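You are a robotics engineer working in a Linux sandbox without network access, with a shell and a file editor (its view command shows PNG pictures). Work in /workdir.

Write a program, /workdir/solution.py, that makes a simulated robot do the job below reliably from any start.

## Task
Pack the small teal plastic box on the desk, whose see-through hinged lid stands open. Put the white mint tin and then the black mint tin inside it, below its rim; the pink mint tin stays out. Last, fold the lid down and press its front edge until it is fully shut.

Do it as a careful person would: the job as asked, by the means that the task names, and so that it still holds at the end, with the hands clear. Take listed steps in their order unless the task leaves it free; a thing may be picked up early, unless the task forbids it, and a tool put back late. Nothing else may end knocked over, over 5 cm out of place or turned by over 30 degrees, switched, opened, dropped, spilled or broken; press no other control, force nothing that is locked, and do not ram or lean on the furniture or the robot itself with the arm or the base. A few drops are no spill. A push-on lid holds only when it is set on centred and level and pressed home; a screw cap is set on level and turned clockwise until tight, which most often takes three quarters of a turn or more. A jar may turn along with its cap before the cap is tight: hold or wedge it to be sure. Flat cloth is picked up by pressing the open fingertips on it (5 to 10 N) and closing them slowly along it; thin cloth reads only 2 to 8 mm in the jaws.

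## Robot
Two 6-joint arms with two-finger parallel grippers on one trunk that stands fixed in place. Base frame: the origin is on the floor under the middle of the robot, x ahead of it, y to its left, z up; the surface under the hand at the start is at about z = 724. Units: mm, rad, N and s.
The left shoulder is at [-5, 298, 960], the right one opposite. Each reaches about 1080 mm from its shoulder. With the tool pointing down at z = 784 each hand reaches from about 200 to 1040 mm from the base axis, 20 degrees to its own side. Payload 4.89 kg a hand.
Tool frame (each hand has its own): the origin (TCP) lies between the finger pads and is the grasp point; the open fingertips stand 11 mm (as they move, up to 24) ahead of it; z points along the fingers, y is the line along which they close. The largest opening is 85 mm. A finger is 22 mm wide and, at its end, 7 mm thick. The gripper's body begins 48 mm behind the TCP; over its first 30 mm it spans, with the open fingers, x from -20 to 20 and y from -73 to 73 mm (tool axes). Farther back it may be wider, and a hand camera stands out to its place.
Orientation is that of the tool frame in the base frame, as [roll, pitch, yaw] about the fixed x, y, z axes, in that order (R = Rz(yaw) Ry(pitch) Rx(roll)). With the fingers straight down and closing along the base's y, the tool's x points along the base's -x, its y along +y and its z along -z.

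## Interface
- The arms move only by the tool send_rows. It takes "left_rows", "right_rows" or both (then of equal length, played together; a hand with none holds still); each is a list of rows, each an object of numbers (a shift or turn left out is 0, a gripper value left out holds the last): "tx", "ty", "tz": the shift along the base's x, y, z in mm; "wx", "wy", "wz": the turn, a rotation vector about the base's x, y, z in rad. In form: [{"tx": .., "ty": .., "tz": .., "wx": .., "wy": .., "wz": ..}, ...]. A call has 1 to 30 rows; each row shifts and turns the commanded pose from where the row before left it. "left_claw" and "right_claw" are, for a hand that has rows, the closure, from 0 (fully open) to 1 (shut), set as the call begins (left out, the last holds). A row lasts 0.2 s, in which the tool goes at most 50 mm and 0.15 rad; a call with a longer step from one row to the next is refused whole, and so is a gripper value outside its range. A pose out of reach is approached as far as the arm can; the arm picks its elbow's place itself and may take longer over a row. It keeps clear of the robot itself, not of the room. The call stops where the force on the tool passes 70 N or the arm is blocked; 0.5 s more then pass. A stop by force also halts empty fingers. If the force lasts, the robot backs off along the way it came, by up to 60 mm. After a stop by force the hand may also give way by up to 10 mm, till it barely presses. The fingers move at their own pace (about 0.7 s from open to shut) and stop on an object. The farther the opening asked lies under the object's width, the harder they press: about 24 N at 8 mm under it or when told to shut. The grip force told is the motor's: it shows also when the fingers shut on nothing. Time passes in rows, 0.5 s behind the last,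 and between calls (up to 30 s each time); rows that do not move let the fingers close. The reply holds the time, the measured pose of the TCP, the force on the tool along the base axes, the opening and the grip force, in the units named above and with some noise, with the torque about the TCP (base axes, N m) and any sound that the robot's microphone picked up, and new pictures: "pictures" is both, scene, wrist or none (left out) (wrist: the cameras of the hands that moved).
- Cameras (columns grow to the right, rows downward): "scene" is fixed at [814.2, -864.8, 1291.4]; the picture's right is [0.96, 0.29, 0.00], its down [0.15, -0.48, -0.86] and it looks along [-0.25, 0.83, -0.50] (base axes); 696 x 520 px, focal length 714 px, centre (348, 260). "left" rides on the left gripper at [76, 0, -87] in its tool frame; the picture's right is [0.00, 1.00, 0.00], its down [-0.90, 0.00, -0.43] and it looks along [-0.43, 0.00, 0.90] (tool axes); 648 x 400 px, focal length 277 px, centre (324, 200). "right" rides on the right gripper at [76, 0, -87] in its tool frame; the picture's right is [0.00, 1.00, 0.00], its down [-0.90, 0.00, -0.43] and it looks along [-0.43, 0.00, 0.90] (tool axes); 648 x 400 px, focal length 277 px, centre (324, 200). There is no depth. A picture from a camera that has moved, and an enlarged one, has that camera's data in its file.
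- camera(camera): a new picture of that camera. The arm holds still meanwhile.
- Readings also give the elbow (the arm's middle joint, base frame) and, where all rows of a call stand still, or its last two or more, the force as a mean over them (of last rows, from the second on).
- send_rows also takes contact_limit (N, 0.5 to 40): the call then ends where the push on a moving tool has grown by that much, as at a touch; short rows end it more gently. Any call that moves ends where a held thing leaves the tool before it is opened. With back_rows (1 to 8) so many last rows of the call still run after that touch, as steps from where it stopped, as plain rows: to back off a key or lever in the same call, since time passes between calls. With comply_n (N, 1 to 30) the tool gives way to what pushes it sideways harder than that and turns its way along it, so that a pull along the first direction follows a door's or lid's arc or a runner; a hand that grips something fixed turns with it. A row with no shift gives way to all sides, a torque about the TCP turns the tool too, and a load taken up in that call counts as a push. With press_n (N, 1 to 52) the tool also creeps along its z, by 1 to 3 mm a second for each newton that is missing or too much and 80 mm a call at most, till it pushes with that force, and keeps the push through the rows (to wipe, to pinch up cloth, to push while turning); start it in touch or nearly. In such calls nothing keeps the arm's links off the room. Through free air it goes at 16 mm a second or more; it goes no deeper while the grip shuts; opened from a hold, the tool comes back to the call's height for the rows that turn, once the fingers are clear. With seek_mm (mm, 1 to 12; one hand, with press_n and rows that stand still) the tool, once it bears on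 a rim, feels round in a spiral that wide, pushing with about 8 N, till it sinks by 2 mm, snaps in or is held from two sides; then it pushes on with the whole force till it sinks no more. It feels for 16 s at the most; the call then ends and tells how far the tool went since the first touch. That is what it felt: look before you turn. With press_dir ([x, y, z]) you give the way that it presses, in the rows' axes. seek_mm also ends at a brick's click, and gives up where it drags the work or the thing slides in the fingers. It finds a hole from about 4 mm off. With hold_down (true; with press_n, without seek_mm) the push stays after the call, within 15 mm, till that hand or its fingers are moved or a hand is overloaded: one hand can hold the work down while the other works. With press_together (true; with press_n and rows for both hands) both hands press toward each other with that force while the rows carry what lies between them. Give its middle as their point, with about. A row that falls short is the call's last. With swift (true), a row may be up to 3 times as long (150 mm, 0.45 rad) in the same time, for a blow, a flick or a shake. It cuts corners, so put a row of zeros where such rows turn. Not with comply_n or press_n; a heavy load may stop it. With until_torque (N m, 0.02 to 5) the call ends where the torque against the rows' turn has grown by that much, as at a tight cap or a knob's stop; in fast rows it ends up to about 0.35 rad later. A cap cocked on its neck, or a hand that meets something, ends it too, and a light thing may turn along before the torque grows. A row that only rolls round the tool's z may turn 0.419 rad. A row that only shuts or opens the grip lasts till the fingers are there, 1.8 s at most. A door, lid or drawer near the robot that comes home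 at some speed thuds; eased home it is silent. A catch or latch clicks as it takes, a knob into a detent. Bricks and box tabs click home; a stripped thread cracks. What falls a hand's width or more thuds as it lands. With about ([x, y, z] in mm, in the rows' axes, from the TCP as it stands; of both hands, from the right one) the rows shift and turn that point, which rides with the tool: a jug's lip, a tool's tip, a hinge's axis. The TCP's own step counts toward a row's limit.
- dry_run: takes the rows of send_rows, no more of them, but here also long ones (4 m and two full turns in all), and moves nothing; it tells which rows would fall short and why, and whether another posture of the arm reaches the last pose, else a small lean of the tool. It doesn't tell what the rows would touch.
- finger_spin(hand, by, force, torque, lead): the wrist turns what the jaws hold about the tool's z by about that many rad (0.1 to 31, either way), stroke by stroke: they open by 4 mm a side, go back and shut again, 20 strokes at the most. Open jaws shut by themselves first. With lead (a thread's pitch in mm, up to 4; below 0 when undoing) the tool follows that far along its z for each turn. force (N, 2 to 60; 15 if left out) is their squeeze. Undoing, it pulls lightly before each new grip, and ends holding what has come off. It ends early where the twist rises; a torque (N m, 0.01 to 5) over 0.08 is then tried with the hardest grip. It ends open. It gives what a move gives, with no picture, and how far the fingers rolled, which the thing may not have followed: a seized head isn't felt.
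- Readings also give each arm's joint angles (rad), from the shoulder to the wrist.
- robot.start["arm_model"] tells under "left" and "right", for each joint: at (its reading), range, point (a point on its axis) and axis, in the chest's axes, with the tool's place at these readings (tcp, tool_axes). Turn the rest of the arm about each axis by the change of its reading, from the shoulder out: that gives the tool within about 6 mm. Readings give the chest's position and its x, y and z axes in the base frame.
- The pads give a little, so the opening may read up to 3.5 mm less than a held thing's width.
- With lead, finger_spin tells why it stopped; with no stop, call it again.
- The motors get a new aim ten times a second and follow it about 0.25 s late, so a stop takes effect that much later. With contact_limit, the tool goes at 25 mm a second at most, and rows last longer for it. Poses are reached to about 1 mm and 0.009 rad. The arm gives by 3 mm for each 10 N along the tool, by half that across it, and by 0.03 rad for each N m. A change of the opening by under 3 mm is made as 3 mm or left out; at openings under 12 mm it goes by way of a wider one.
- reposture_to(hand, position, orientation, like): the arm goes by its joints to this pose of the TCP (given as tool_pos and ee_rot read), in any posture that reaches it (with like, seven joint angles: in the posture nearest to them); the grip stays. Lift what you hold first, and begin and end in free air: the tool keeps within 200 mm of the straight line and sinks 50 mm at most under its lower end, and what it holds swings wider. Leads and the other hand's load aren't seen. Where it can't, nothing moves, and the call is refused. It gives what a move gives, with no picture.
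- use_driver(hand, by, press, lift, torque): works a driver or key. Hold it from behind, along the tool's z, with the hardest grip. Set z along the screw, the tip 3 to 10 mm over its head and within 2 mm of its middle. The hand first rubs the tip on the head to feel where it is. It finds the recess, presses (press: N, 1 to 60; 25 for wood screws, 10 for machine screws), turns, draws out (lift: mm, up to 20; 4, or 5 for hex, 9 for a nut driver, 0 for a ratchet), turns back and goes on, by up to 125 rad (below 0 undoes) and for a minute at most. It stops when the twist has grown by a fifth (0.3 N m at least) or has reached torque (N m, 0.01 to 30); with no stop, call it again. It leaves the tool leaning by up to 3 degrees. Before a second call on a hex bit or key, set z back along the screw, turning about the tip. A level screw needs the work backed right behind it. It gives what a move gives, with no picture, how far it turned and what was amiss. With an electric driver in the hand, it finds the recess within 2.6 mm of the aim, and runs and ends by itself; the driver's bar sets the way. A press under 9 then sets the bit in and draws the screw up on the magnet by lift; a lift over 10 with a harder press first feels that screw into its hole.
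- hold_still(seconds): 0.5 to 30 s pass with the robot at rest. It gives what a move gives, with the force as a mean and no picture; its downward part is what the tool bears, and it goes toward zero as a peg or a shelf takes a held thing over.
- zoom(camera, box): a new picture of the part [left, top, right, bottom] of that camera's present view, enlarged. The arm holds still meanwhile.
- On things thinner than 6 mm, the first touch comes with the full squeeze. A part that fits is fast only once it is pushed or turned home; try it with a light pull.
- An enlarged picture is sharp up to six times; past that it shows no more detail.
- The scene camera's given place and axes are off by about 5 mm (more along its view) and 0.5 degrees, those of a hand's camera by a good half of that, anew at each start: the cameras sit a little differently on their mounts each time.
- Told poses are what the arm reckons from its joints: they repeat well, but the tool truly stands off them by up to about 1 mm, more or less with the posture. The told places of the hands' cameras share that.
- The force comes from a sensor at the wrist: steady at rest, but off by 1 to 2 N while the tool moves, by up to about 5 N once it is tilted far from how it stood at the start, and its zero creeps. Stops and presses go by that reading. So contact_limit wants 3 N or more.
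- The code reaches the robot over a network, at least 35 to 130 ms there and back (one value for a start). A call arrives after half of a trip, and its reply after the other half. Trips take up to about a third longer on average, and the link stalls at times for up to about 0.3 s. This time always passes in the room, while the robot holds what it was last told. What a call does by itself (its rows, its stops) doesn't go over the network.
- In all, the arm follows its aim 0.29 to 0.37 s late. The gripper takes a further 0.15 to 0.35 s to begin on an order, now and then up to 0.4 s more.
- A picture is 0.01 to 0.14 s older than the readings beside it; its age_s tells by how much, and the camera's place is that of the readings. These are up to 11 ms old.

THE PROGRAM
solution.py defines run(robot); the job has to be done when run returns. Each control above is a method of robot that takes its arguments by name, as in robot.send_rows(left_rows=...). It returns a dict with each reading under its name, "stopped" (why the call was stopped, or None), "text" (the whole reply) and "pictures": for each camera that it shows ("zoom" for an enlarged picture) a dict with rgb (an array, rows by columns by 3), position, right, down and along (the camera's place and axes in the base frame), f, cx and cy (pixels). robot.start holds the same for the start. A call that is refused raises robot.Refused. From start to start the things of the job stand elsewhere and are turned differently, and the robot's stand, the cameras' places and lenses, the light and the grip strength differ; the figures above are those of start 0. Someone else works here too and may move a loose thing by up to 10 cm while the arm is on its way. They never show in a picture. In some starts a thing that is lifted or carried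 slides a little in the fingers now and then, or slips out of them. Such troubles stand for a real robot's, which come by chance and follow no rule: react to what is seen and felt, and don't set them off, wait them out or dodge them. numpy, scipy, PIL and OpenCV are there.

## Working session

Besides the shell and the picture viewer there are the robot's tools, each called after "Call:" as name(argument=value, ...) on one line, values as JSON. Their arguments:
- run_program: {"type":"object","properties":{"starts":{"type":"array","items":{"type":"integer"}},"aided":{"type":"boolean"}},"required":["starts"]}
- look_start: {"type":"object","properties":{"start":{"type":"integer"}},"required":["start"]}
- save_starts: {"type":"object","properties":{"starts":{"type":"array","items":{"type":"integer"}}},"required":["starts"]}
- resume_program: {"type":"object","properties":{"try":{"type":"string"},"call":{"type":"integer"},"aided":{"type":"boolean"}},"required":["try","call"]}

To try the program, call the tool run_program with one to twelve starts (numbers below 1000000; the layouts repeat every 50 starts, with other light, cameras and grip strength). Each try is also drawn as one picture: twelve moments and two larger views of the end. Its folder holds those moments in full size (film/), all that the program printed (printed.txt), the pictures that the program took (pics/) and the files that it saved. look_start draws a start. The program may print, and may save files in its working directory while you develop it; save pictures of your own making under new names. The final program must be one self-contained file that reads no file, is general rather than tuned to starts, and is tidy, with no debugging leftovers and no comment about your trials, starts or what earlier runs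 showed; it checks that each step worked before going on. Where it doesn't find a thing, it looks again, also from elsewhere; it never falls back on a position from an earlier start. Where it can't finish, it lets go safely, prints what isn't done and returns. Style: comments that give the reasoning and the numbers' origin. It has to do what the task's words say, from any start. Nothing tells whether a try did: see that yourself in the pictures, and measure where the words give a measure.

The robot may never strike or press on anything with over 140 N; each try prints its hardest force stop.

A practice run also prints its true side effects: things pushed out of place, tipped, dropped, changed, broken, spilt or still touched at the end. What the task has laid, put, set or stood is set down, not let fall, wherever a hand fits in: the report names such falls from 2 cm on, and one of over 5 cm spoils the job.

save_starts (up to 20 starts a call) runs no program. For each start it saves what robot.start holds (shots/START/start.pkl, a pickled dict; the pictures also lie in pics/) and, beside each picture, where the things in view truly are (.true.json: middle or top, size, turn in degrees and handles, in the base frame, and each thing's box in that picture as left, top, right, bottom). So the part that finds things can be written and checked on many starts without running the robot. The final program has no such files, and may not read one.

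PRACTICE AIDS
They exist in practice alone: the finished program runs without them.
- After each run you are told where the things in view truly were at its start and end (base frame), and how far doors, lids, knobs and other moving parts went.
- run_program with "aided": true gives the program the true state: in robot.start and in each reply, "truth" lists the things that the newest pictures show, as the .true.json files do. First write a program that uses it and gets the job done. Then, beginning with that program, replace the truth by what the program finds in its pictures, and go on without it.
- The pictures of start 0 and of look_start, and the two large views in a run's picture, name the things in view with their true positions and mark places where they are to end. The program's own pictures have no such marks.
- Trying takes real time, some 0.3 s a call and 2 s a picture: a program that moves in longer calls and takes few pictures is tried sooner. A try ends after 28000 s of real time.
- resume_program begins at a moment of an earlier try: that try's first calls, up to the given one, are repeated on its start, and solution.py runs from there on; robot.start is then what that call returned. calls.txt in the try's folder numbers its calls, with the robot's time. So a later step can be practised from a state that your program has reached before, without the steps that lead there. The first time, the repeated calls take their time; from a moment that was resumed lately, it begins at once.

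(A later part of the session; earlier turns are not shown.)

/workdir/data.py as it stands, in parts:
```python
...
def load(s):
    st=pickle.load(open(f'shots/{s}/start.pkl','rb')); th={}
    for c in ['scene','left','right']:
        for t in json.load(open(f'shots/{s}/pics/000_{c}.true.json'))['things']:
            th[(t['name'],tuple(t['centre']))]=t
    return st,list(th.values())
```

```bash
cd /workdir; cat > t2.py <<'E'
import pickle,sys,re,ast,numpy as np
from scipy.spatial.transform import Rotation as Rot
for d in sys.argv[1:]:
    print(d)
    for l in open(d+'/log.txt'):
        m=re.match(r'\s+right (\S+) (\[.*?\]) (\[.*?\]) F (\[.*?\]).* w (\S+) \S+ j6 \S+ (.*)',l)
        if m:
            p=np.array(eval(m[2])); R=Rot.from_euler('xyz',eval(m[3])).as_matrix(); w=m[5]; tm=m[1]; F=m[4]
            if m[6]!='None []': print('      ',tm,p,F,m[6][:110])
        elif l.startswith(('gripped','lifted','carry','down','over','rim')):
            tag,rest=l.split(' ',1); ts=[t for t in eval(rest) if t[0]=='tin']
            t=min(ts,key=lambda t:np.linalg.norm(p-t[1]))
            print('  ',tm,tag,np.round(R.T@(t[1]-p),0),'tilt',t[3],'w',w,p.round())
E
python3 t2.py runs/007_start*
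```

```text
runs/007_start17
   25.6 gripped [-53. -50.  12.] tilt 0 w 58.5 [625.  74. 744.]
   27.1 lifted [-52. -53.  57.] tilt 0 w 58.5 [622.  74. 789.]
   29.3 down [-52. -53.  57.] tilt 0 w 85.1 [622.  74. 788.]
   30.8 down [-52. -53. 207.] tilt 0 w 85.1 [621.  74. 938.]
   38.0 gripped [-0.  0. 11.] tilt 0 w 69.9 [706. -42. 743.]
   39.5 lifted [-0.  0. 12.] tilt 0 w 69.9 [706. -42. 790.]
   41.0 carry [ 0.  0. 11.] tilt 0 w 69.9 [756.  18. 790.]
   42.8 carry [ 1.  0. 11.] tilt 0 w 69.9 [ 756. -102.  790.]
   44.5 carry [-0.  0. 11.] tilt 0 w 69.9 [756.  18. 790.]
   46.2 carry [ 0.  1. 12.] tilt 0 w 69.9 [ 756. -101.  790.]
   48.0 carry [-1.  0. 11.] tilt 0 w 69.9 [757.  17. 790.]
   49.7 carry [ 1.  1. 11.] tilt 0 w 69.9 [ 756. -102.  790.]
       54.4 [706.1 -41.5 746.3] [0.1, 0.0, 0.8] stopped in row 13 (right hand): the force on the tool changed by as much as was asked; the commanded pose now 
   56.2 down [ 1.  0. 14.] tilt 0 w 85.1 [706. -42. 746.]
   57.8 down [  1.  -0. 164.] tilt 0 w 85.1 [706. -42. 896.]
runs/007_start5
   33.6 gripped [-1.  0. 10.] tilt 0 w 70.0 [614. -42. 742.]
   35.3 lifted [-1. -0. 21.] tilt 5 w 70.0 [615. -43. 790.]
   37.1 carry [-0.  0. 22.] tilt 5 w 70.0 [665.  19. 790.]
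   39.1 carry [-0.  0. 22.] tilt 5 w 70.0 [ 665. -102.  790.]
   41.1 carry [-1. -0. 21.] tilt 5 w 70.0 [665.  18. 790.]
   43.1 carry [ 0. -0. 21.] tilt 5 w 70.0 [ 665. -102.  790.]
   45.0 carry [-1. -0. 22.] tilt 8 w 70.0 [665.  18. 789.]
   47.0 carry [-0.  0. 22.] tilt 8 w 70.0 [ 665. -103.  790.]
       51.3 [615.6 -41.9 757.7] [2.0, 0.1, -0.2] stopped in row 11 (right hand): the force on the tool changed by as much as was asked; the commanded pose now 
   53.3 down [-0. -0. 26.] tilt 0 w 85.2 [616. -42. 758.]
   55.3 down [ -1.  -0. 176.] tilt 0 w 85.2 [615. -42. 908.]
   64.9 gripped [-0.  1. 10.] tilt 0 w 70.0 [748. -46. 742.]
   66.6 lifted [ 0.  0. 12.] tilt 1 w 70.0 [748. -46. 790.]
   68.5 carry [ 0. -0. 11.] tilt 1 w 70.0 [798.  14. 790.]
   70.5 carry [-0.  0. 12.] tilt 1 w 70.0 [ 798. -106.  790.]
   72.6 carry [-0. -0. 16.] tilt 0 w 70.0 [798.  14. 790.]
   74.6 carry [ 0.  0. 17.] tilt 0 w 70.0 [ 798. -106.  790.]
   76.5 carry [-1.  1. 16.] tilt 0 w 70.0 [798.  14. 790.]
   78.4 carry [-0.  1. 16.] tilt 0 w 70.0 [ 799. -106.  789.]
       83.3 [747.5 -46.5 748.4] [1.4, -0.9, 0.6] stopped in row 13 (right hand): the force on the tool changed by as much as was asked; the commanded pose now 
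   85.5 down [-0.  1. 16.] tilt 0 w 85.2 [747. -46. 748.]
   87.3 down [  0.   1. 166.] tilt 0 w 85.2 [748. -46. 898.]
runs/007_start9
   25.3 gripped [-0. -1. 11.] tilt 0 w 69.9 [626.  78. 743.]
   26.9 lifted [-1. -0. 17.] tilt 0 w 69.9 [626.  78. 790.]
   28.6 carry [-0.  0. 17.] tilt 0 w 69.9 [676. 138. 790.]
       30.2 [676.2  30.7 790.3] [0.1, 0.4, -0.5] stopped in row 5 (right hand): the held thing left the tool; the commanded pose is now the measured one ['stop
   30.2 carry [-9. 37. 58.] tilt 0 w 58.1 [676.  31. 790.]
   32.2 down [-9. 37. 58.] tilt 0 w 85.1 [676.  30. 790.]
   33.9 down [ -9.  37. 208.] tilt 0 w 85.1 [676.  30. 940.]
   43.0 gripped [-0. -1. 10.] tilt 0 w 69.9 [672. -31. 742.]
   44.6 lifted [-0.  0. 11.] tilt 0 w 69.9 [671. -29. 790.]
   46.2 carry [-1.  0. 11.] tilt 0 w 69.9 [722.  30. 790.]
   48.1 carry [-0. -0. 10.] tilt 0 w 69.9 [721. -90. 790.]
   50.0 carry [-1.  0. 10.] tilt 0 w 69.9 [720.  30. 790.]
   51.8 carry [-1. -0. 10.] tilt 0 w 69.9 [722. -91. 790.]
   53.6 carry [ 0. -0. 10.] tilt 0 w 69.9 [721.  31. 789.]
   55.4 carry [-0. -1. 10.] tilt 0 w 69.9 [721. -91. 790.]
       60.4 [671.2 -30.5 742.3] [0.3, 0.0, 0.4] stopped in row 13 (right hand): the force on the tool changed by as much as was asked; the commanded pose now 
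   62.3 down [-0.  0. 10.] tilt 0 w 85.1 [671. -30. 742.]
   64.0 down [  0.  -0. 161.] tilt 0 w 85.1 [671. -30. 893.]
```

```bash
mkdir -p /workdir/src; cd /workdir; cat > src/a_head.py <<'E'
"""Pack the white and then the black mint tin into the teal box and shut its lid.

The box is 104 x 69 mm inside and a finger is 14 mm thick, so a tin only goes in when it is held by
its two ends, lengthwise in the box, with the hand camera on the side away from the lid. The right
hand does that. A tin that it cannot reach, or cannot take that way, is first moved to a free place.

Lengths are in mm. A "pose" is (x, y, heading): for a hand, the heading points from the fingers to
the camera; for a tin, along its long side; for the box, from the hinge to the front.
"""
import cv2
import numpy as np
from scipy import ndimage
from scipy.optimize import least_squares
from scipy.spatial.transform import Rotation

UP = np.array([0.0, 0.0, 1.0])
DESK = 724.5                    # height of the desk as the task gives it; touches allow for the rest

# The things, measured in close pictures.
TIN_LONG, TIN_WIDE, TIN_HIGH = 70.0, 50.0, 14.0
BOX_LONG, BOX_WIDE, BOX_HIGH, BOX_WALL = 110.0, 75.0, 40.0, 3.0
LID_LONG, LID_THICK = 83.0, 4.0  # hinge to front edge; it turns about the middle of its thickness
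HINGE_Z = DESK + BOX_HIGH + LID_THICK / 2


def wrap(angle):
    return (angle + np.pi) % (2 * np.pi) - np.pi


def toward(heading):
    return np.array([np.cos(heading), np.sin(heading), 0.0])


def placed(pose, points):
    """Points given as (along the heading, to its left, height) at a pose, in the base frame."""
    points = np.asarray(points, float)
    axes = np.array([toward(pose[2]), toward(pose[2] + np.pi / 2), UP])
    return points @ axes + [pose[0], pose[1], 0.0]


def outline(half_x, half_y, z, radius=4.0, step=6.0):
    """Points round a level rectangle with rounded corners."""
    arcs = [(sx * (half_x - radius) + radius * np.cos(a), sy * (half_y - radius) + radius * np.sin(a))
            for k, (sx, sy) in enumerate([(1, 1), (-1, 1), (-1, -1), (1, -1)])
            for a in np.linspace(k, k + 1, 4) * np.pi / 2]
    ring = np.concatenate([np.linspace(p, q, int(np.ceil(np.linalg.norm(np.subtract(q, p)) / step)), endpoint=False)
                           for p, q in zip(arcs, arcs[1:] + arcs[:1])])
    return np.column_stack([ring, np.full(len(ring), z)])


def lid_points(opening, radii, across, face=0.0):
    """Points of the lid in the box's frame; face is their distance from its middle plane, outward."""
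    r, s = np.broadcast_arrays(np.asarray(radii, float), np.asarray(across, float))
    cos, sin = np.cos(opening), np.sin(opening)
    return np.stack([r * cos - face * sin - BOX_WIDE / 2, s, HINGE_Z + r * sin + face * cos], axis=-1)

E
cat > src/b_see.py <<'E'

# ---------------------------------------------------------------- seeing

class View:
    """A picture with its camera. mount is the camera's error in its own axes: shift, then turn."""

    def __init__(self, picture, mount=np.zeros(6)):
        self.picture = picture
        self.rgb = np.asarray(picture["rgb"], np.float32)
        self.f = picture["f"]
        self.middle = np.array([picture["cx"], picture["cy"]]) - 0.5   # in array indices
        self.set_mount(mount)

    def set_mount(self, mount):
        told = np.array([self.picture[k] for k in ("right", "down", "along")], float).T
        self.position = self.picture["position"] + told @ mount[:3]
        self.axes = told @ Rotation.from_rotvec(mount[3:]).as_matrix()

    def pixels(self, points):
        local = (np.asarray(points) - self.position) @ self.axes
        return self.middle + self.f * local[..., :2] / np.maximum(local[..., 2:], 1.0)

    def on_level(self, pixels, z):
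        """Where the rays through these pixels meet the level z."""
        flat = (np.asarray(pixels, float) - self.middle) / self.f
        rays = np.concatenate([flat, np.ones_like(flat[..., :1])], axis=-1) @ self.axes.T
        return self.position + rays * (z - self.position[2]) / np.minimum(rays[..., 2:], -1e-3)

    def shows(self, points, border=1):
        pixels = self.pixels(points)
        return np.all((pixels > border) & (pixels < np.array(self.rgb.shape[1::-1]) - 1 - border), axis=-1)

    def sample(self, image, points):
        """The image's values at a 2-D array of points."""
        return cv2.remap(image, self.pixels(points).astype(np.float32), None, cv2.INTER_LINEAR,
                         borderMode=cv2.BORDER_REPLICATE)

    def blurred(self, point, mm):
        """The picture, smoothed by about so many mm at the distance of this point."""
        return cv2.GaussianBlur(self.rgb, (0, 0), max(0.5, mm * self.f / np.linalg.norm(point - self.position)))


def label_layers(along, across, blur):
    """How much of the bear's face, of the lettering and of the pale foot band lies at these points.

    All three tins carry this print; its measures come from a straightened close picture. along runs
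    toward the word MINTS.
    """
    grid = np.arange(-40, 40, 0.25) + 0.125
    a, c = np.meshgrid(grid, grid, indexing="ij")
    face = (((a + 5.5) / 10.0) ** 2 + (c / 12.5) ** 2 < 1) | (np.hypot(a - 2.9, abs(c) - 8.2) < 3.6)
    ink = (0.75 * ((abs(a - 17.8) < 5.7) & (abs(c) < 15.3)) + 0.3 * ((abs(a - 29.3) < 2.8) & (abs(c) < 10))
           + 0.15 * ((abs(a + 22.8) < 2.2) & (abs(c) < 18)))
    at = (np.array([along, across]) - grid[0]) * 4
    return np.stack([ndimage.map_coordinates(ndimage.gaussian_filter(layer.astype(float), 4 * blur), at, order=1)
                     for layer in (face, ink, a < -28.8)], axis=-1)


# Fitting points on a tin's flat top, 1 mm apart, and what explains their colours: the tin's own
# colour, the print's layers and a slope of the light.
TOP = np.stack([*np.meshgrid(np.arange(-31.0, 32), np.arange(-20.0, 21), indexing="ij"), np.zeros((63, 41))], axis=-1)
LAYERS = np.column_stack([np.ones(63 * 41), label_layers(TOP[..., 0], TOP[..., 1], 1.1).reshape(-1, 3),
                          TOP[..., :2].reshape(-1, 2) / 30])
UNMIX = np.linalg.pinv(LAYERS)


def fit_label(view, top_at, guesses, steps):
    """Fit the print to a picture; top_at(values) gives the TOP points in the base frame.

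    Starts from the best of the guesses; steps are the values' changes that move the top by about 1 mm.
    Returns the values, the share of the colours' variance that is explained, and the tin's colour
    (None if this is no tin).
    """
    image = view.blurred(top_at(guesses[0])[31, 20], 0.8)

    def misfit(values):
        colours = view.sample(image, top_at(values)).reshape(-1, 3)
        rest = colours - LAYERS @ (UNMIX @ colours)
        return rest.ravel() / (np.linalg.norm(colours - colours.mean(axis=0)) + 1e-3)

    values = np.array(min(guesses, key=lambda g: np.sum(misfit(g) ** 2)), float)
    for _ in range(12):   # Gauss-Newton, with slopes over half a step: the picture is grainy
        slopes = np.array([misfit(values + d) - misfit(values - d) for d in np.diag(steps) / 2]).T
        change = np.clip(np.linalg.lstsq(slopes, -misfit(values), rcond=None)[0], -2, 2)
        values += change * steps
        if abs(change).max() < 0.03:
            break
    body, face, ink = (UNMIX @ view.sample(image, top_at(values)).reshape(-1, 3))[:3]
    return values, 1 - np.sum(misfit(values) ** 2), tin_colour(body, body + face, body + ink)


def tin_colour(body, face, ink):
    """Name a tin by its print's colours. Only ratios are used, since exposure and cast vary."""
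    def excess(colour, a, b):
        return (colour[a] - colour[b]) / max(colour[a] + colour[b], 1.0)

    if excess(face, 0, 2) < 0.1 or face[1] < face[2] or excess(face, 0, 2) < excess(ink, 0, 2) + 0.04:
        return None               # the face is orange, the lettering is not
    if ink.sum() > 1.6 * body.sum():
        return "black" if face.sum() > 1.4 * body.sum() else None
    if ink.sum() > 0.8 * body.sum() or face.sum() < 0.6 * body.sum():
        return None
    if excess(body, 0, 1) > excess(body, 1, 2) + 0.1:
        return "pink"
    return "white" if excess(face, 0, 2) > excess(body, 0, 2) + 0.06 else None


def find_tins(view, area, z=DESK + TIN_HIGH):
    """The tins that lie flat with their tops at z within area (x0, x1, y0, y1): colour -> pose.

    The picture is straightened to 2 mm a pixel and searched, in steps of 15 degrees, for the round
    middle of the print. The best places are then fitted exactly.
    """
    x, y = np.meshgrid(np.arange(area[0] - 26, area[1] + 26, 2.0), np.arange(area[2] - 26, area[3] + 26, 2.0),
                       indexing="ij")
    level = np.stack([x, y, np.full_like(x, z)], axis=-1)
    flat = view.sample(view.blurred(view.on_level(view.middle, z), 1.2), level)
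    flat -= flat.mean(axis=(0, 1))
    spread = (cv2.filter2D(flat ** 2, -1, DISC) - cv2.filter2D(flat, -1, DISC) ** 2 / DISC.sum()).sum(axis=2)
    explained = np.array([sum((cv2.filter2D(flat, -1, kernel) ** 2).sum(axis=2) for kernel in pair)
                          for pair in PRINT_KERNELS])
    # The added 20 per pixel is about the grain's variance: it keeps the bare desk from scoring.
    score = explained.max(axis=0) / (spread + 20 * DISC.sum()) * view.shows(level, 8)
    peaks = np.argwhere((score == ndimage.maximum_filter(score, 9)) & (score > 0.4))
    found = {}
    for i, j in sorted(peaks, key=lambda p: -score[tuple(p)])[:12]:
        guess = (x[i, j], y[i, j], PRINT_TURNS[explained[:, i, j].argmax()])
        pose, share, colour = fit_label(view, lambda p: placed(p, TOP + z * UP), [guess], np.array([1, 1, 0.04]))
        if colour and share > found.get(colour, (0.66,))[0] and view.shows(placed(pose, TOP + z * UP)).all():
            found[colour] = (share, pose)
    return {colour: pose for colour, (_, pose) in found.items()}


def print_kernels():
    """The disc, 48 mm across, that fits on a tin's top, and for each turn two orthonormal patterns in it."""
    x, y = np.meshgrid(np.arange(-24.0, 25, 2), np.arange(-24.0, 25, 2), indexing="ij")
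    disc = np.hypot(x, y) <= 24
    cos, sin = np.cos(PRINT_TURNS)[:, None], np.sin(PRINT_TURNS)[:, None]
    layers = label_layers(cos * x[disc] + sin * y[disc], cos * y[disc] - sin * x[disc], 1.6)[..., :2]
    kernels = np.zeros((len(PRINT_TURNS), 2) + disc.shape, np.float32)
    kernels[:, :, disc] = np.linalg.qr(layers - layers.mean(axis=1, keepdims=True))[0].transpose(0, 2, 1)
    return disc.astype(np.float32), kernels


PRINT_TURNS = np.radians(np.arange(0, 360, 15))
DISC, PRINT_KERNELS = print_kernels()
E
cat > lib.py <<'E'
import glob
_src=''.join(open(f).read() for f in sorted(glob.glob('/workdir/src/*.py')))
open('/workdir/tmp/_sol.py','w').write(_src)
exec(compile(_src,'/workdir/tmp/_sol.py','exec'))
E
cat > t3.py <<'E'
from lib import *; from data import load; import time,collections
cnt=collections.Counter(); errs=[]; t0=time.time()
for s in range(40):
    st,th=load(s)
    tins=[t for t in th if t['name']=='mint tin']
    got=collections.defaultdict(list)
    for c in ['scene','left','right']:
        v=View(st['pictures'][c]); f=find_tins(v,(520,960,-480,380))
        for k,p in f.items():
            t=min(tins,key=lambda t:np.hypot(*(p[:2]-t['centre'][:2])))
            e=p[:2]-t['centre'][:2]
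            if np.hypot(*e)>35: print('false',s,c,k,p.round(1)); cnt['false']+=1; continue
            got[tuple(t['centre'])].append(k); cnt[c,k]+=1
            errs.append((c!='scene',*e,np.degrees(wrap(p[2]-np.radians(t['yaw']+90)))))
    if len(got)<len(tins) or any(len(set(g))>1 for g in got.values()): print(s,dict(got))
print(cnt,(time.time()-t0)/120); e=np.array(errs); print(e[e[:,0]==1].mean(0),e[e[:,0]==1].std(0),abs(e[e[:,0]==1]).max(0))
E
python3 t3.py
```

```text
0 {(784.0, -150.0, 732.0): ['black', 'black']}
1 {(678.0, -226.0, 732.0): ['black']}
false 2 scene white [6.045e+02 3.929e+02 3.000e-01]
2 {(645.0, -29.0, 732.0): ['black', 'black']}
3 {(789.0, -202.0, 732.0): ['black']}
4 {(639.0, 59.0, 732.0): ['black', 'black', 'black']}
false 5 scene white [5.741e+02 3.932e+02 4.000e-01]
5 {(748.0, -46.0, 732.0): ['black', 'black']}
6 {(629.0, 109.0, 732.0): ['black', 'black']}
7 {(638.0, 21.0, 732.0): ['black', 'black']}
false 8 left white [ 781.6 -243.7    0.8]
8 {(631.0, 11.0, 732.0): ['black']}
false 9 left white [ 793.6 -236.4    3.2]
false 9 right white [ 806.6 -198.2    3.3]
9 {(671.0, -30.0, 732.0): ['black', 'black', 'black']}
10 {(723.0, 27.0, 732.0): ['black', 'black']}
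11 {(620.0, 14.0, 732.0): ['black']}
false 12 right white [ 813.9 -108.1    3.4]
12 {(804.0, -9.0, 732.0): ['black']}
13 {(793.0, -178.0, 732.0): ['black']}
14 {(773.0, -146.0, 732.0): ['black', 'black']}
15 {(816.0, -168.0, 732.0): ['black']}
16 {}
17 {(706.0, -42.0, 732.0): ['black', 'black']}
18 {(775.0, -70.0, 732.0): ['black']}
19 {(735.0, -47.0, 732.0): ['black', 'black']}
20 {(773.0, -195.0, 732.0): ['black']}
21 {(635.0, 33.0, 732.0): ['black', 'black']}
22 {(738.0, -240.0, 732.0): ['black', 'black']}
23 {}
24 {(675.0, -52.0, 732.0): ['black', 'black', 'black']}
25 {(616.0, -107.0, 732.0): ['black', 'black', 'black']}
26 {(650.0, 23.0, 732.0): ['black', 'black', 'black']}
27 {(662.0, -90.0, 732.0): ['black']}
28 {(671.0, -99.0, 732.0): ['black', 'black']}
29 {(681.0, -198.0, 732.0): ['black', 'black', 'black']}
30 {(716.0, -29.0, 732.0): ['black', 'black']}
31 {(694.0, -201.0, 732.0): ['black', 'black']}
false 32 scene white [ 7.032e+02 -4.129e+02  3.000e-01]
32 {(634.0, -233.0, 732.0): ['black']}
33 {(691.0, -42.0, 732.0): ['black']}
false 34 scene white [ 6.994e+02 -4.998e+02 -2.000e-01]
false 34 left white [ 690.  -145.9    1.8]
false 34 right white [ 832.9 -378.     4.5]
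34 {(786.0, -106.0, 732.0): ['black', 'black']}
35 {}
36 {}
37 {(724.0, 6.0, 732.0): ['black', 'black']}
38 {(729.0, 8.0, 732.0): ['black', 'black']}
39 {(840.0, -141.0, 732.0): ['black']}
Counter({('right', 'black'): 25, ('left', 'black'): 23, ('scene', 'black'): 17, 'false': 10}) 0.996127067009608
[1.         0.9342579  0.11922206 0.29204915] [0.         3.1599325  4.50524222 0.45348859] [ 1.          7.42571698 12.01059402  1.38962836]
```

```bash
cd /workdir; cat > t4.py <<'E'
from lib import *; import pickle,glob; from mk import grid
acc={}
a,c=np.meshgrid(np.arange(42,-42,-.2),np.arange(32,-32,-.2),indexing='ij'); G=np.stack([a,c,0*a],-1)
for d in sorted(glob.glob('runs/006*')):
    for r in pickle.load(open(d+'/rec.pkl','rb')):
        if r['tag'] not in('hover','survey2'): continue
        v=View(r['pic'])
        for t in r['truth']:
            if t['name']!='mint tin' or t['centre'][2]!=732: continue
            g=[*t['centre'][:2],np.radians(t['yaw']+90)]
            if not (v.pixels(placed(g,TOP+739*UP))[...,1]<245).all() or not v.shows(placed(g,TOP+739*UP)).all(): continue
            p,sh,col=fit_label(v,lambda p:placed(p,TOP+(DESK+14)*UP),[g],np.array([1,1,.04]))
            im=v.sample(v.rgb,placed(p,G+(DESK+14)*UP))
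            co=UNMIX@v.sample(v.rgb,placed(p,TOP+(DESK+14)*UP)).reshape(-1,3)
            print(d[-7:],r['tag'],(p-g).round(2),round(sh,2),col,co[0].round(),(co[0]+co[1]).round(),(co[0]+co[2]).round())
            k='b' if co[2].sum()>0 else 'p' if co[0][0]>1.3*co[0][1] else 'w'
            if r['tag']=='hover' or k=='p': acc.setdefault(k,[]).append(im)
L=label_layers(a,c,.2)
ims=[]
for k in acc:
    im=np.ascontiguousarray(np.mean(acc[k],0)[:,:,::-1]*1.3).clip(0,255).astype('u1')
    for l,th in ((0,.5),(1,.1),(2,.5)):
        cs,_=cv2.findContours((L[...,l]>th).astype('u1'),cv2.RETR_LIST,1); cv2.drawContours(im,cs,-1,(0,255,0),1)
    cv2.rectangle(im,(35,35),(285,385),(255,0,0),1); ims.append(im)
grid(ims,3,'tmp/a.png')
E
python3 t4.py | head -24
```

```text
start17 survey2 [ 2.31 -1.83  0.01] 0.81 white [159. 151. 146.] [160. 122.  87.] [68. 64. 60.]
start17 survey2 [ 2.96 -2.8   0.01] 0.94 black [40. 36. 33.] [162. 126.  92.] [187. 179. 170.]
start17 hover [2.77 2.22 0.01] 0.83 white [160. 152. 146.] [160. 122.  87.] [61. 57. 53.]
start17 hover [2.59 2.12 0.01] 0.94 black [34. 30. 28.] [176. 136.  98.] [205. 197. 186.]
_start2 survey2 [ 0.47  0.02 -0.  ] 0.76 white [138. 133. 129.] [137. 107.  79.] [37. 33. 30.]
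_start2 survey2 [-1.71  0.15  0.01] 0.86 black [28. 26. 26.] [155. 122.  92.] [167. 162. 157.]
_start2 hover [-2.22  2.56 -0.01] 0.82 white [125. 120. 117.] [125.  95.  69.] [27. 23. 20.]
_start2 hover [1.83 1.92 0.02] 0.88 black [27. 25. 24.] [137. 107.  79.] [139. 134. 130.]
start21 survey2 [-0.96 -2.84  0.01] 0.85 white [191. 180. 162.] [194. 151. 102.] [100.  94.  82.]
start21 survey2 [-0.6  -1.82  0.01] 0.91 black [42. 38. 33.] [203. 158. 105.] [248. 234. 208.]
start21 hover [-2.68 -1.08  0.01] 0.86 white [186. 176. 158.] [187. 146.  98.] [87. 81. 70.]
start21 hover [-2.47 -0.18  0.01] 0.89 black [42. 38. 33.] [187. 145.  97.] [224. 212. 187.]
start24 survey2 [ 1.02 -0.55 -0.  ] 0.84 white [154. 147. 140.] [155. 119.  83.] [66. 62. 57.]
start24 survey2 [ 0.65 -1.92  0.  ] 0.92 black [37. 33. 31.] [166. 129.  93.] [184. 176. 165.]
start24 hover [ 1.73 -0.29 -0.01] 0.85 white [157. 150. 142.] [159. 122.  85.] [61. 56. 50.]
start24 hover [ 1.72 -1.04  0.01] 0.93 black [38. 34. 31.] [169. 131.  94.] [192. 183. 172.]
_start5 survey2 [-2.59  0.35 -0.01] 0.78 white [203. 189. 175.] [206. 157. 110.] [92. 84. 76.]
_start5 survey2 [-3.28  0.37 -0.  ] 0.92 black [46. 39. 34.] [196. 150. 105.] [225. 210. 193.]
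_start5 hover [ 0.04 -2.01  0.  ] 0.81 white [221. 206. 192.] [222. 169. 117.] [90. 81. 73.]
_start5 hover [-0.47 -2.17  0.  ] 0.91 black [38. 33. 29.] [216. 164. 113.] [258. 240. 219.]
_start5 hover [-2.06  0.39  0.01] 0.85 white [218. 203. 188.] [221. 169. 117.] [90. 81. 72.]
_start5 hover [-0.48 -2.09 -0.  ] 0.92 black [35. 30. 27.] [202. 154. 106.] [238. 221. 201.]
_start9 survey2 [-0.44  2.95 -0.  ] 0.75 white [167. 150. 138.] [168. 122.  81.] [50. 42. 37.]
_start9 survey2 [1.43 1.04 0.  ] 0.89 black [32. 26. 21.] [177. 132.  90.] [198. 181. 164.]
```

View /workdir/tmp/a.png

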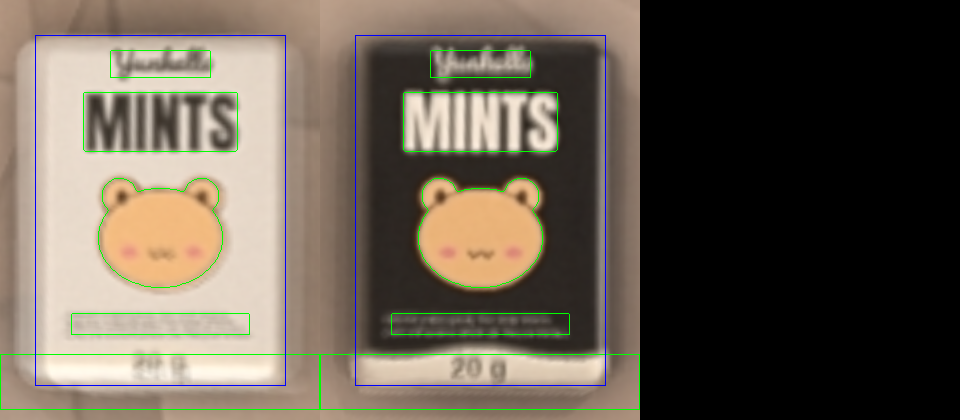

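```bash
cd /workdir; python3 - <<'E'
s=open('src/b_see.py').read()
i=s.index("def find_tins(")
s=s[:i]+'''def find_tins(view, area, z=DESK + TIN_HIGH):
    """The tins that lie flat with their tops at z within area (x0, x1, y0, y1): colour -> pose.

    The picture is straightened to 2 mm a pixel and searched for the bear's face, a spot 22 mm across
    that is yellower than any of the tins round it. The whole print is then fitted at the best spots.
    """
    x, y = np.meshgrid(np.arange(area[0] - 26, area[1] + 26, 2.0), np.arange(area[2] - 26, area[3] + 26, 2.0),
                       indexing="ij")
    level = np.stack([x, y, np.full_like(x, z)], axis=-1)
    flat = view.sample(view.blurred(view.on_level(view.middle, z), 1.2), level)
    yellow = flat[..., 1] - flat[..., 2]
    radius = np.hypot(*np.mgrid[-20:21:2, -20:21:2])
    disc = (radius <= 19).astype(np.float32)
    spot = np.clip((12.5 - radius) / 3, 0, 1)
    spot = (spot - np.average(spot, weights=disc)) * disc
    spread = cv2.filter2D(yellow ** 2, -1, disc) - cv2.filter2D(yellow, -1, disc) ** 2 / disc.sum()
    # The added 9 a pixel stands for the grain: it keeps the bare desk from scoring.
    score = cv2.filter2D(yellow, -1, spot / np.linalg.norm(spot)) / np.sqrt(abs(spread) + 9 * disc.sum())
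    peaks = np.argwhere((score == ndimage.maximum_filter(score, 9)) & (score > 0.5) & view.shows(level, 8))
    found = {}
    for i, j in sorted(peaks, key=lambda p: -score[tuple(p)])[:8]:
        guesses = [(*(level[i, j] + 4.5 * toward(turn))[:2], turn) for turn in np.radians(np.arange(0, 360, 15))]
        pose, share, colour = fit_label(view, lambda p: placed(p, TOP + z * UP), guesses, np.array([1, 1, 0.04]))
        if colour and share > found.get(colour, (0.66,))[0] and view.shows(placed(pose, TOP + z * UP)).all():
            found[colour] = (share, pose)
    return {colour: pose for colour, (_, pose) in found.items()}
'''
open('src/b_see.py','w').write(s)
E
python3 t3.py
```

```text
false 3 left white [933.6 329.2   2.6]
false 7 scene pink [829.4 103.1   5.1]
false 7 left pink [825.5 101.1   5.1]
false 7 right pink [824.1 113.7   5.1]
false 10 scene pink [875.3  33.5   5.1]
false 10 left pink [869.6  52.6   5.1]
false 10 left white [929.1 313.6   2.7]
false 10 right pink [877.6  62.5   5.1]
false 12 scene pink [874.3 106.3   5.1]
false 12 left pink [865.2 101.7   5.1]
false 12 left white [922.4 343.    2.8]
false 12 right pink [865.  104.4  -0. ]
false 17 right white [ 765.  -509.8    4.7]
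false 22 scene pink [848.   74.1   5.1]
false 22 right white [ 771.1 -511.9    4.8]
false 23 left white [962.6 383.    2.4]
false 34 left white [887.6 365.8   2.7]
false 38 left pink [816.   51.3   5.1]
false 38 right pink [818.4  46.9   5.1]
39 {(828.0, -43.0, 732.0): ['white', 'white', 'white'], (840.0, -141.0, 732.0): ['black']}
Counter({('scene', 'black'): 40, ('scene', 'white'): 39, ('left', 'black'): 34, ('left', 'white'): 33, ('left', 'pink'): 32, ('right', 'black'): 32, ('scene', 'pink'): 25, ('right', 'pink'): 24, 'false': 19, ('right', 'white'): 17}) 0.1105402926603953
[1.         0.8117002  0.05810195 1.45210245] [0.         3.48774122 4.32307195 7.87865693] [ 1.         12.17397588 15.33516147 83.83155708]
```

```bash
cd /workdir && ls -la . src tmp runs && cat lib.py && cat src/a_head.py && cat src/b_see.py
```

```text
.:
total 84
drwxr-xr-x  8 agent agent 4096 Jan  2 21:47 .
drwxr-xr-x 22 root  root  4096 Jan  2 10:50 ..
-rw-r--r--  1 agent agent  306 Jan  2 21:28 data.py
-rw-r--r--  1 agent agent 2547 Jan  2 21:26 explib.py
-rw-r--r--  1 agent agent  932 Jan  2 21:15 lay.py
-rw-r--r--  1 agent agent  184 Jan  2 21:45 lib.py
-rw-r--r--  1 agent agent  531 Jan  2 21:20 mk.py
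-rw-r--r--  1 agent agent  605 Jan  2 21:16 mont.py
drwxr-xr-x  2 agent agent 4096 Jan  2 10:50 pics
-rw-r--r--  1 agent agent 1692 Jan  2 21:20 rect.py
drwxr-xr-x 14 agent agent 4096 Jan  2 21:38 runs
drwxr-xr-x 42 agent agent 4096 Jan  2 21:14 shots
-rw-r--r--  1 agent agent 4999 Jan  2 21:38 solution.py
drwxr-xr-x  2 agent agent 4096 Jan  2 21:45 src
drwxr-xr-x  3 agent agent 4096 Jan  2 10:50 start0
-rw-r--r--  1 agent agent  770 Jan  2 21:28 t1.py
-rw-r--r--  1 agent agent  742 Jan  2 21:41 t2.py
-rw-r--r--  1 agent agent  941 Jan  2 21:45 t3.py
-rw-r--r--  1 agent agent 1500 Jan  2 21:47 t4.py
drwxr-xr-x  2 agent agent 4096 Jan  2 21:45 tmp

runs:
total 56
drwxr-xr-x 14 agent agent 4096 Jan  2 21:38 .
drwxr-xr-x  8 agent agent 4096 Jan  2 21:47 ..
drwxr-xr-x  4 agent agent 4096 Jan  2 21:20 003_start0
drwxr-xr-x  4 agent agent 4096 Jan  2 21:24 004_start0
drwxr-xr-x  4 agent agent 4096 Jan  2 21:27 005_start0
drwxr-xr-x  4 agent agent 4096 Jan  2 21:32 006_start17
drwxr-xr-x  4 agent agent 4096 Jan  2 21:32 006_start2
drwxr-xr-x  4 agent agent 4096 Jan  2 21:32 006_start21
drwxr-xr-x  4 agent agent 4096 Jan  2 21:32 006_start24
drwxr-xr-x  4 agent agent 4096 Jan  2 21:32 006_start5
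drwxr-xr-x  4 agent agent 4096 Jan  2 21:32 006_start9
drwxr-xr-x  4 agent agent 4096 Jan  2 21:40 007_start17
drwxr-xr-x  4 agent agent 4096 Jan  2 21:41 007_start5
drwxr-xr-x  4 agent agent 4096 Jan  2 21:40 007_start9

src:
total 20
drwxr-xr-x 2 agent agent 4096 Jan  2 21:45 .
drwxr-xr-x 8 agent agent 4096 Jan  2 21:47 ..
-rw-r--r-- 1 agent agent 2582 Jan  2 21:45 a_head.py
-rw-r--r-- 1 agent agent 7173 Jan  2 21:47 b_see.py

tmp:
total 42732
drwxr-xr-x 2 agent agent    4096 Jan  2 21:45 .
drwxr-xr-x 8 agent agent    4096 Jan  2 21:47 ..
-rw-r--r-- 1 agent agent    9755 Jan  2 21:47 _sol.py
-rw-r--r-- 1 agent agent  308028 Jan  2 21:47 a.png
-rw-r--r-- 1 agent agent 4488519 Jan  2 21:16 sheet0.png
-rw-r--r-- 1 agent agent 4380640 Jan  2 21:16 sheet12.png
-rw-r--r-- 1 agent agent 4302991 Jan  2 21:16 sheet16.png
-rw-r--r-- 1 agent agent 4208123 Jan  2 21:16 sheet20.png
-rw-r--r-- 1 agent agent 4389336 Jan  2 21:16 sheet24.png
-rw-r--r-- 1 agent agent 4290135 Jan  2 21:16 sheet28.png
-rw-r--r-- 1 agent agent 4329529 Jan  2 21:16 sheet32.png
-rw-r--r-- 1 agent agent 4298879 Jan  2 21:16 sheet36.png
-rw-r--r-- 1 agent agent 4300561 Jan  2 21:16 sheet4.png
-rw-r--r-- 1 agent agent 4416763 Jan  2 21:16 sheet8.png
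import glob
_src=''.join(open(f).read() for f in sorted(glob.glob('/workdir/src/*.py')))
open('/workdir/tmp/_sol.py','w').write(_src)
exec(compile(_src,'/workdir/tmp/_sol.py','exec'))
"""Pack the white and then the black mint tin into the teal box and shut its lid.

The box is 104 x 69 mm inside and a finger is 14 mm thick, so a tin only goes in when it is held by
its two ends, lengthwise in the box, with the hand camera on the side away from the lid. The right
hand does that. A tin that it cannot reach, or cannot take that way, is first moved to a free place.

Lengths are in mm. A "pose" is (x, y, heading): for a hand, the heading points from the fingers to
the camera; for a tin, along its long side; for the box, from the hinge to the front.
"""
import cv2
import numpy as np
from scipy import ndimage
from scipy.optimize import least_squares
from scipy.spatial.transform import Rotation

UP = np.array([0.0, 0.0, 1.0])
DESK = 724.5                    # height of the desk as the task gives it; touches allow for the rest

# The things, measured in close pictures.
TIN_LONG, TIN_WIDE, TIN_HIGH = 70.0, 50.0, 14.0
BOX_LONG, BOX_WIDE, BOX_HIGH, BOX_WALL = 110.0, 75.0, 40.0, 3.0
LID_LONG, LID_THICK = 83.0, 4.0  # hinge to front edge; it turns about the middle of its thickness
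HINGE_Z = DESK + BOX_HIGH + LID_THICK / 2


def wrap(angle):
    return (angle + np.pi) % (2 * np.pi) - np.pi


def toward(heading):
    return np.array([np.cos(heading), np.sin(heading), 0.0])


def placed(pose, points):
    """Points given as (along the heading, to its left, height) at a pose, in the base frame."""
    points = np.asarray(points, float)
    axes = np.array([toward(pose[2]), toward(pose[2] + np.pi / 2), UP])
    return points @ axes + [pose[0], pose[1], 0.0]


def outline(half_x, half_y, z, radius=4.0, step=6.0):
    """Points round a level rectangle with rounded corners."""
    arcs = [(sx * (half_x - radius) + radius * np.cos(a), sy * (half_y - radius) + radius * np.sin(a))
            for k, (sx, sy) in enumerate([(1, 1), (-1, 1), (-1, -1), (1, -1)])
            for a in np.linspace(k, k + 1, 4) * np.pi / 2]
    ring = np.concatenate([np.linspace(p, q, int(np.ceil(np.linalg.norm(np.subtract(q, p)) / step)), endpoint=False)
                           for p, q in zip(arcs, arcs[1:] + arcs[:1])])
    return np.column_stack([ring, np.full(len(ring), z)])


def lid_points(opening, radii, across, face=0.0):
    """Points of the lid in the box's frame; face is their distance from its middle plane, outward."""
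    r, s = np.broadcast_arrays(np.asarray(radii, float), np.asarray(across, float))
    cos, sin = np.cos(opening), np.sin(opening)
    return np.stack([r * cos - face * sin - BOX_WIDE / 2, s, HINGE_Z + r * sin + face * cos], axis=-1)


# ---------------------------------------------------------------- seeing

class View:
    """A picture with its camera. mount is the camera's error in its own axes: shift, then turn."""

    def __init__(self, picture, mount=np.zeros(6)):
        self.picture = picture
        self.rgb = np.asarray(picture["rgb"], np.float32)
        self.f = picture["f"]
        self.middle = np.array([picture["cx"], picture["cy"]]) - 0.5   # in array indices
        self.set_mount(mount)

    def set_mount(self, mount):
        told = np.array([self.picture[k] for k in ("right", "down", "along")], float).T
        self.position = self.picture["position"] + told @ mount[:3]
        self.axes = told @ Rotation.from_rotvec(mount[3:]).as_matrix()

    def pixels(self, points):
        local = (np.asarray(points) - self.position) @ self.axes
        return self.middle + self.f * local[..., :2] / np.maximum(local[..., 2:], 1.0)

    def on_level(self, pixels, z):
        """Where the rays through these pixels meet the level z."""
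        flat = (np.asarray(pixels, float) - self.middle) / self.f
        rays = np.concatenate([flat, np.ones_like(flat[..., :1])], axis=-1) @ self.axes.T
        return self.position + rays * (z - self.position[2]) / np.minimum(rays[..., 2:], -1e-3)

    def shows(self, points, border=1):
        pixels = self.pixels(points)
        return np.all((pixels > border) & (pixels < np.array(self.rgb.shape[1::-1]) - 1 - border), axis=-1)

    def sample(self, image, points):
        """The image's values at a 2-D array of points."""
        return cv2.remap(image, self.pixels(points).astype(np.float32), None, cv2.INTER_LINEAR,
                         borderMode=cv2.BORDER_REPLICATE)

    def blurred(self, point, mm):
        """The picture, smoothed by about so many mm at the distance of this point."""
        return cv2.GaussianBlur(self.rgb, (0, 0), max(0.5, mm * self.f / np.linalg.norm(point - self.position)))


def label_layers(along, across, blur):
    """How much of the bear's face, of the lettering and of the pale foot band lies at these points.

    All three tins carry this print; its measures come from a straightened close picture. along runs
    toward the word MINTS.
    """
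    grid = np.arange(-40, 40, 0.25) + 0.125
    a, c = np.meshgrid(grid, grid, indexing="ij")
    face = (((a + 5.5) / 10.0) ** 2 + (c / 12.5) ** 2 < 1) | (np.hypot(a - 2.9, abs(c) - 8.2) < 3.6)
    ink = (0.75 * ((abs(a - 17.8) < 5.7) & (abs(c) < 15.3)) + 0.3 * ((abs(a - 29.3) < 2.8) & (abs(c) < 10))
           + 0.15 * ((abs(a + 22.8) < 2.2) & (abs(c) < 18)))
    at = (np.array([along, across]) - grid[0]) * 4
    return np.stack([ndimage.map_coordinates(ndimage.gaussian_filter(layer.astype(float), 4 * blur), at, order=1)
                     for layer in (face, ink, a < -28.8)], axis=-1)


# Fitting points on a tin's flat top, 1 mm apart, and what explains their colours: the tin's own
# colour, the print's layers and a slope of the light.
TOP = np.stack([*np.meshgrid(np.arange(-31.0, 32), np.arange(-20.0, 21), indexing="ij"), np.zeros((63, 41))], axis=-1)
LAYERS = np.column_stack([np.ones(63 * 41), label_layers(TOP[..., 0], TOP[..., 1], 1.1).reshape(-1, 3),
                          TOP[..., :2].reshape(-1, 2) / 30])
UNMIX = np.linalg.pinv(LAYERS)


def fit_label(view, top_at, guesses, steps):
    """Fit the print to a picture; top_at(values) gives the TOP points in the base frame.

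    Starts from the best of the guesses; steps are the values' changes that move the top by about 1 mm.
    Returns the values, the share of the colours' variance that is explained, and the tin's colour
    (None if this is no tin).
    """
    image = view.blurred(top_at(guesses[0])[31, 20], 0.8)

    def misfit(values):
        colours = view.sample(image, top_at(values)).reshape(-1, 3)
        rest = colours - LAYERS @ (UNMIX @ colours)
        return rest.ravel() / (np.linalg.norm(colours - colours.mean(axis=0)) + 1e-3)

    values = np.array(min(guesses, key=lambda g: np.sum(misfit(g) ** 2)), float)
    for _ in range(12):   # Gauss-Newton, with slopes over half a step: the picture is grainy
        slopes = np.array([misfit(values + d) - misfit(values - d) for d in np.diag(steps) / 2]).T
        change = np.clip(np.linalg.lstsq(slopes, -misfit(values), rcond=None)[0], -2, 2)
        values += change * steps
        if abs(change).max() < 0.03:
            break
    body, face, ink = (UNMIX @ view.sample(image, top_at(values)).reshape(-1, 3))[:3]
    return values, 1 - np.sum(misfit(values) ** 2), tin_colour(body, body + face, body + ink)


def tin_colour(body, face, ink):
    """Name a tin by its print's colours. Only ratios are used, since exposure and cast vary."""
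    def excess(colour, a, b):
        return (colour[a] - colour[b]) / max(colour[a] + colour[b], 1.0)

    if excess(face, 0, 2) < 0.1 or face[1] < face[2] or excess(face, 0, 2) < excess(ink, 0, 2) + 0.04:
        return None               # the face is orange, the lettering is not
    if ink.sum() > 1.6 * body.sum():
        return "black" if face.sum() > 1.4 * body.sum() else None
    if ink.sum() > 0.8 * body.sum() or face.sum() < 0.6 * body.sum():
        return None
    if excess(body, 0, 1) > excess(body, 1, 2) + 0.1:
        return "pink"
    return "white" if excess(face, 0, 2) > excess(body, 0, 2) + 0.06 else None


def find_tins(view, area, z=DESK + TIN_HIGH):
    """The tins that lie flat with their tops at z within area (x0, x1, y0, y1): colour -> pose.

    The picture is straightened to 2 mm a pixel and searched for the bear's face, a spot 22 mm across
    that is yellower than any of the tins round it. The whole print is then fitted at the best spots.
    """
    x, y = np.meshgrid(np.arange(area[0] - 26, area[1] + 26, 2.0), np.arange(area[2] - 26, area[3] + 26, 2.0),
                       indexing="ij")
    level = np.stack([x, y, np.full_like(x, z)], axis=-1)
    flat = view.sample(view.blurred(view.on_level(view.middle, z), 1.2), level)
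    yellow = flat[..., 1] - flat[..., 2]
    radius = np.hypot(*np.mgrid[-20:21:2, -20:21:2])
    disc = (radius <= 19).astype(np.float32)
    spot = np.clip((12.5 - radius) / 3, 0, 1)
    spot = (spot - np.average(spot, weights=disc)) * disc
    spread = cv2.filter2D(yellow ** 2, -1, disc) - cv2.filter2D(yellow, -1, disc) ** 2 / disc.sum()
    # The added 9 a pixel stands for the grain: it keeps the bare desk from scoring.
    score = cv2.filter2D(yellow, -1, spot / np.linalg.norm(spot)) / np.sqrt(abs(spread) + 9 * disc.sum())
    peaks = np.argwhere((score == ndimage.maximum_filter(score, 9)) & (score > 0.5) & view.shows(level, 8))
    found = {}
    for i, j in sorted(peaks, key=lambda p: -score[tuple(p)])[:8]:
        guesses = [(*(level[i, j] + 4.5 * toward(turn))[:2], turn) for turn in np.radians(np.arange(0, 360, 15))]
        pose, share, colour = fit_label(view, lambda p: placed(p, TOP + z * UP), guesses, np.array([1, 1, 0.04]))
        if colour and share > found.get(colour, (0.66,))[0] and view.shows(placed(pose, TOP + z * UP)).all():
            found[colour] = (share, pose)
    return {colour: pose for colour, (_, pose) in found.items()}
```

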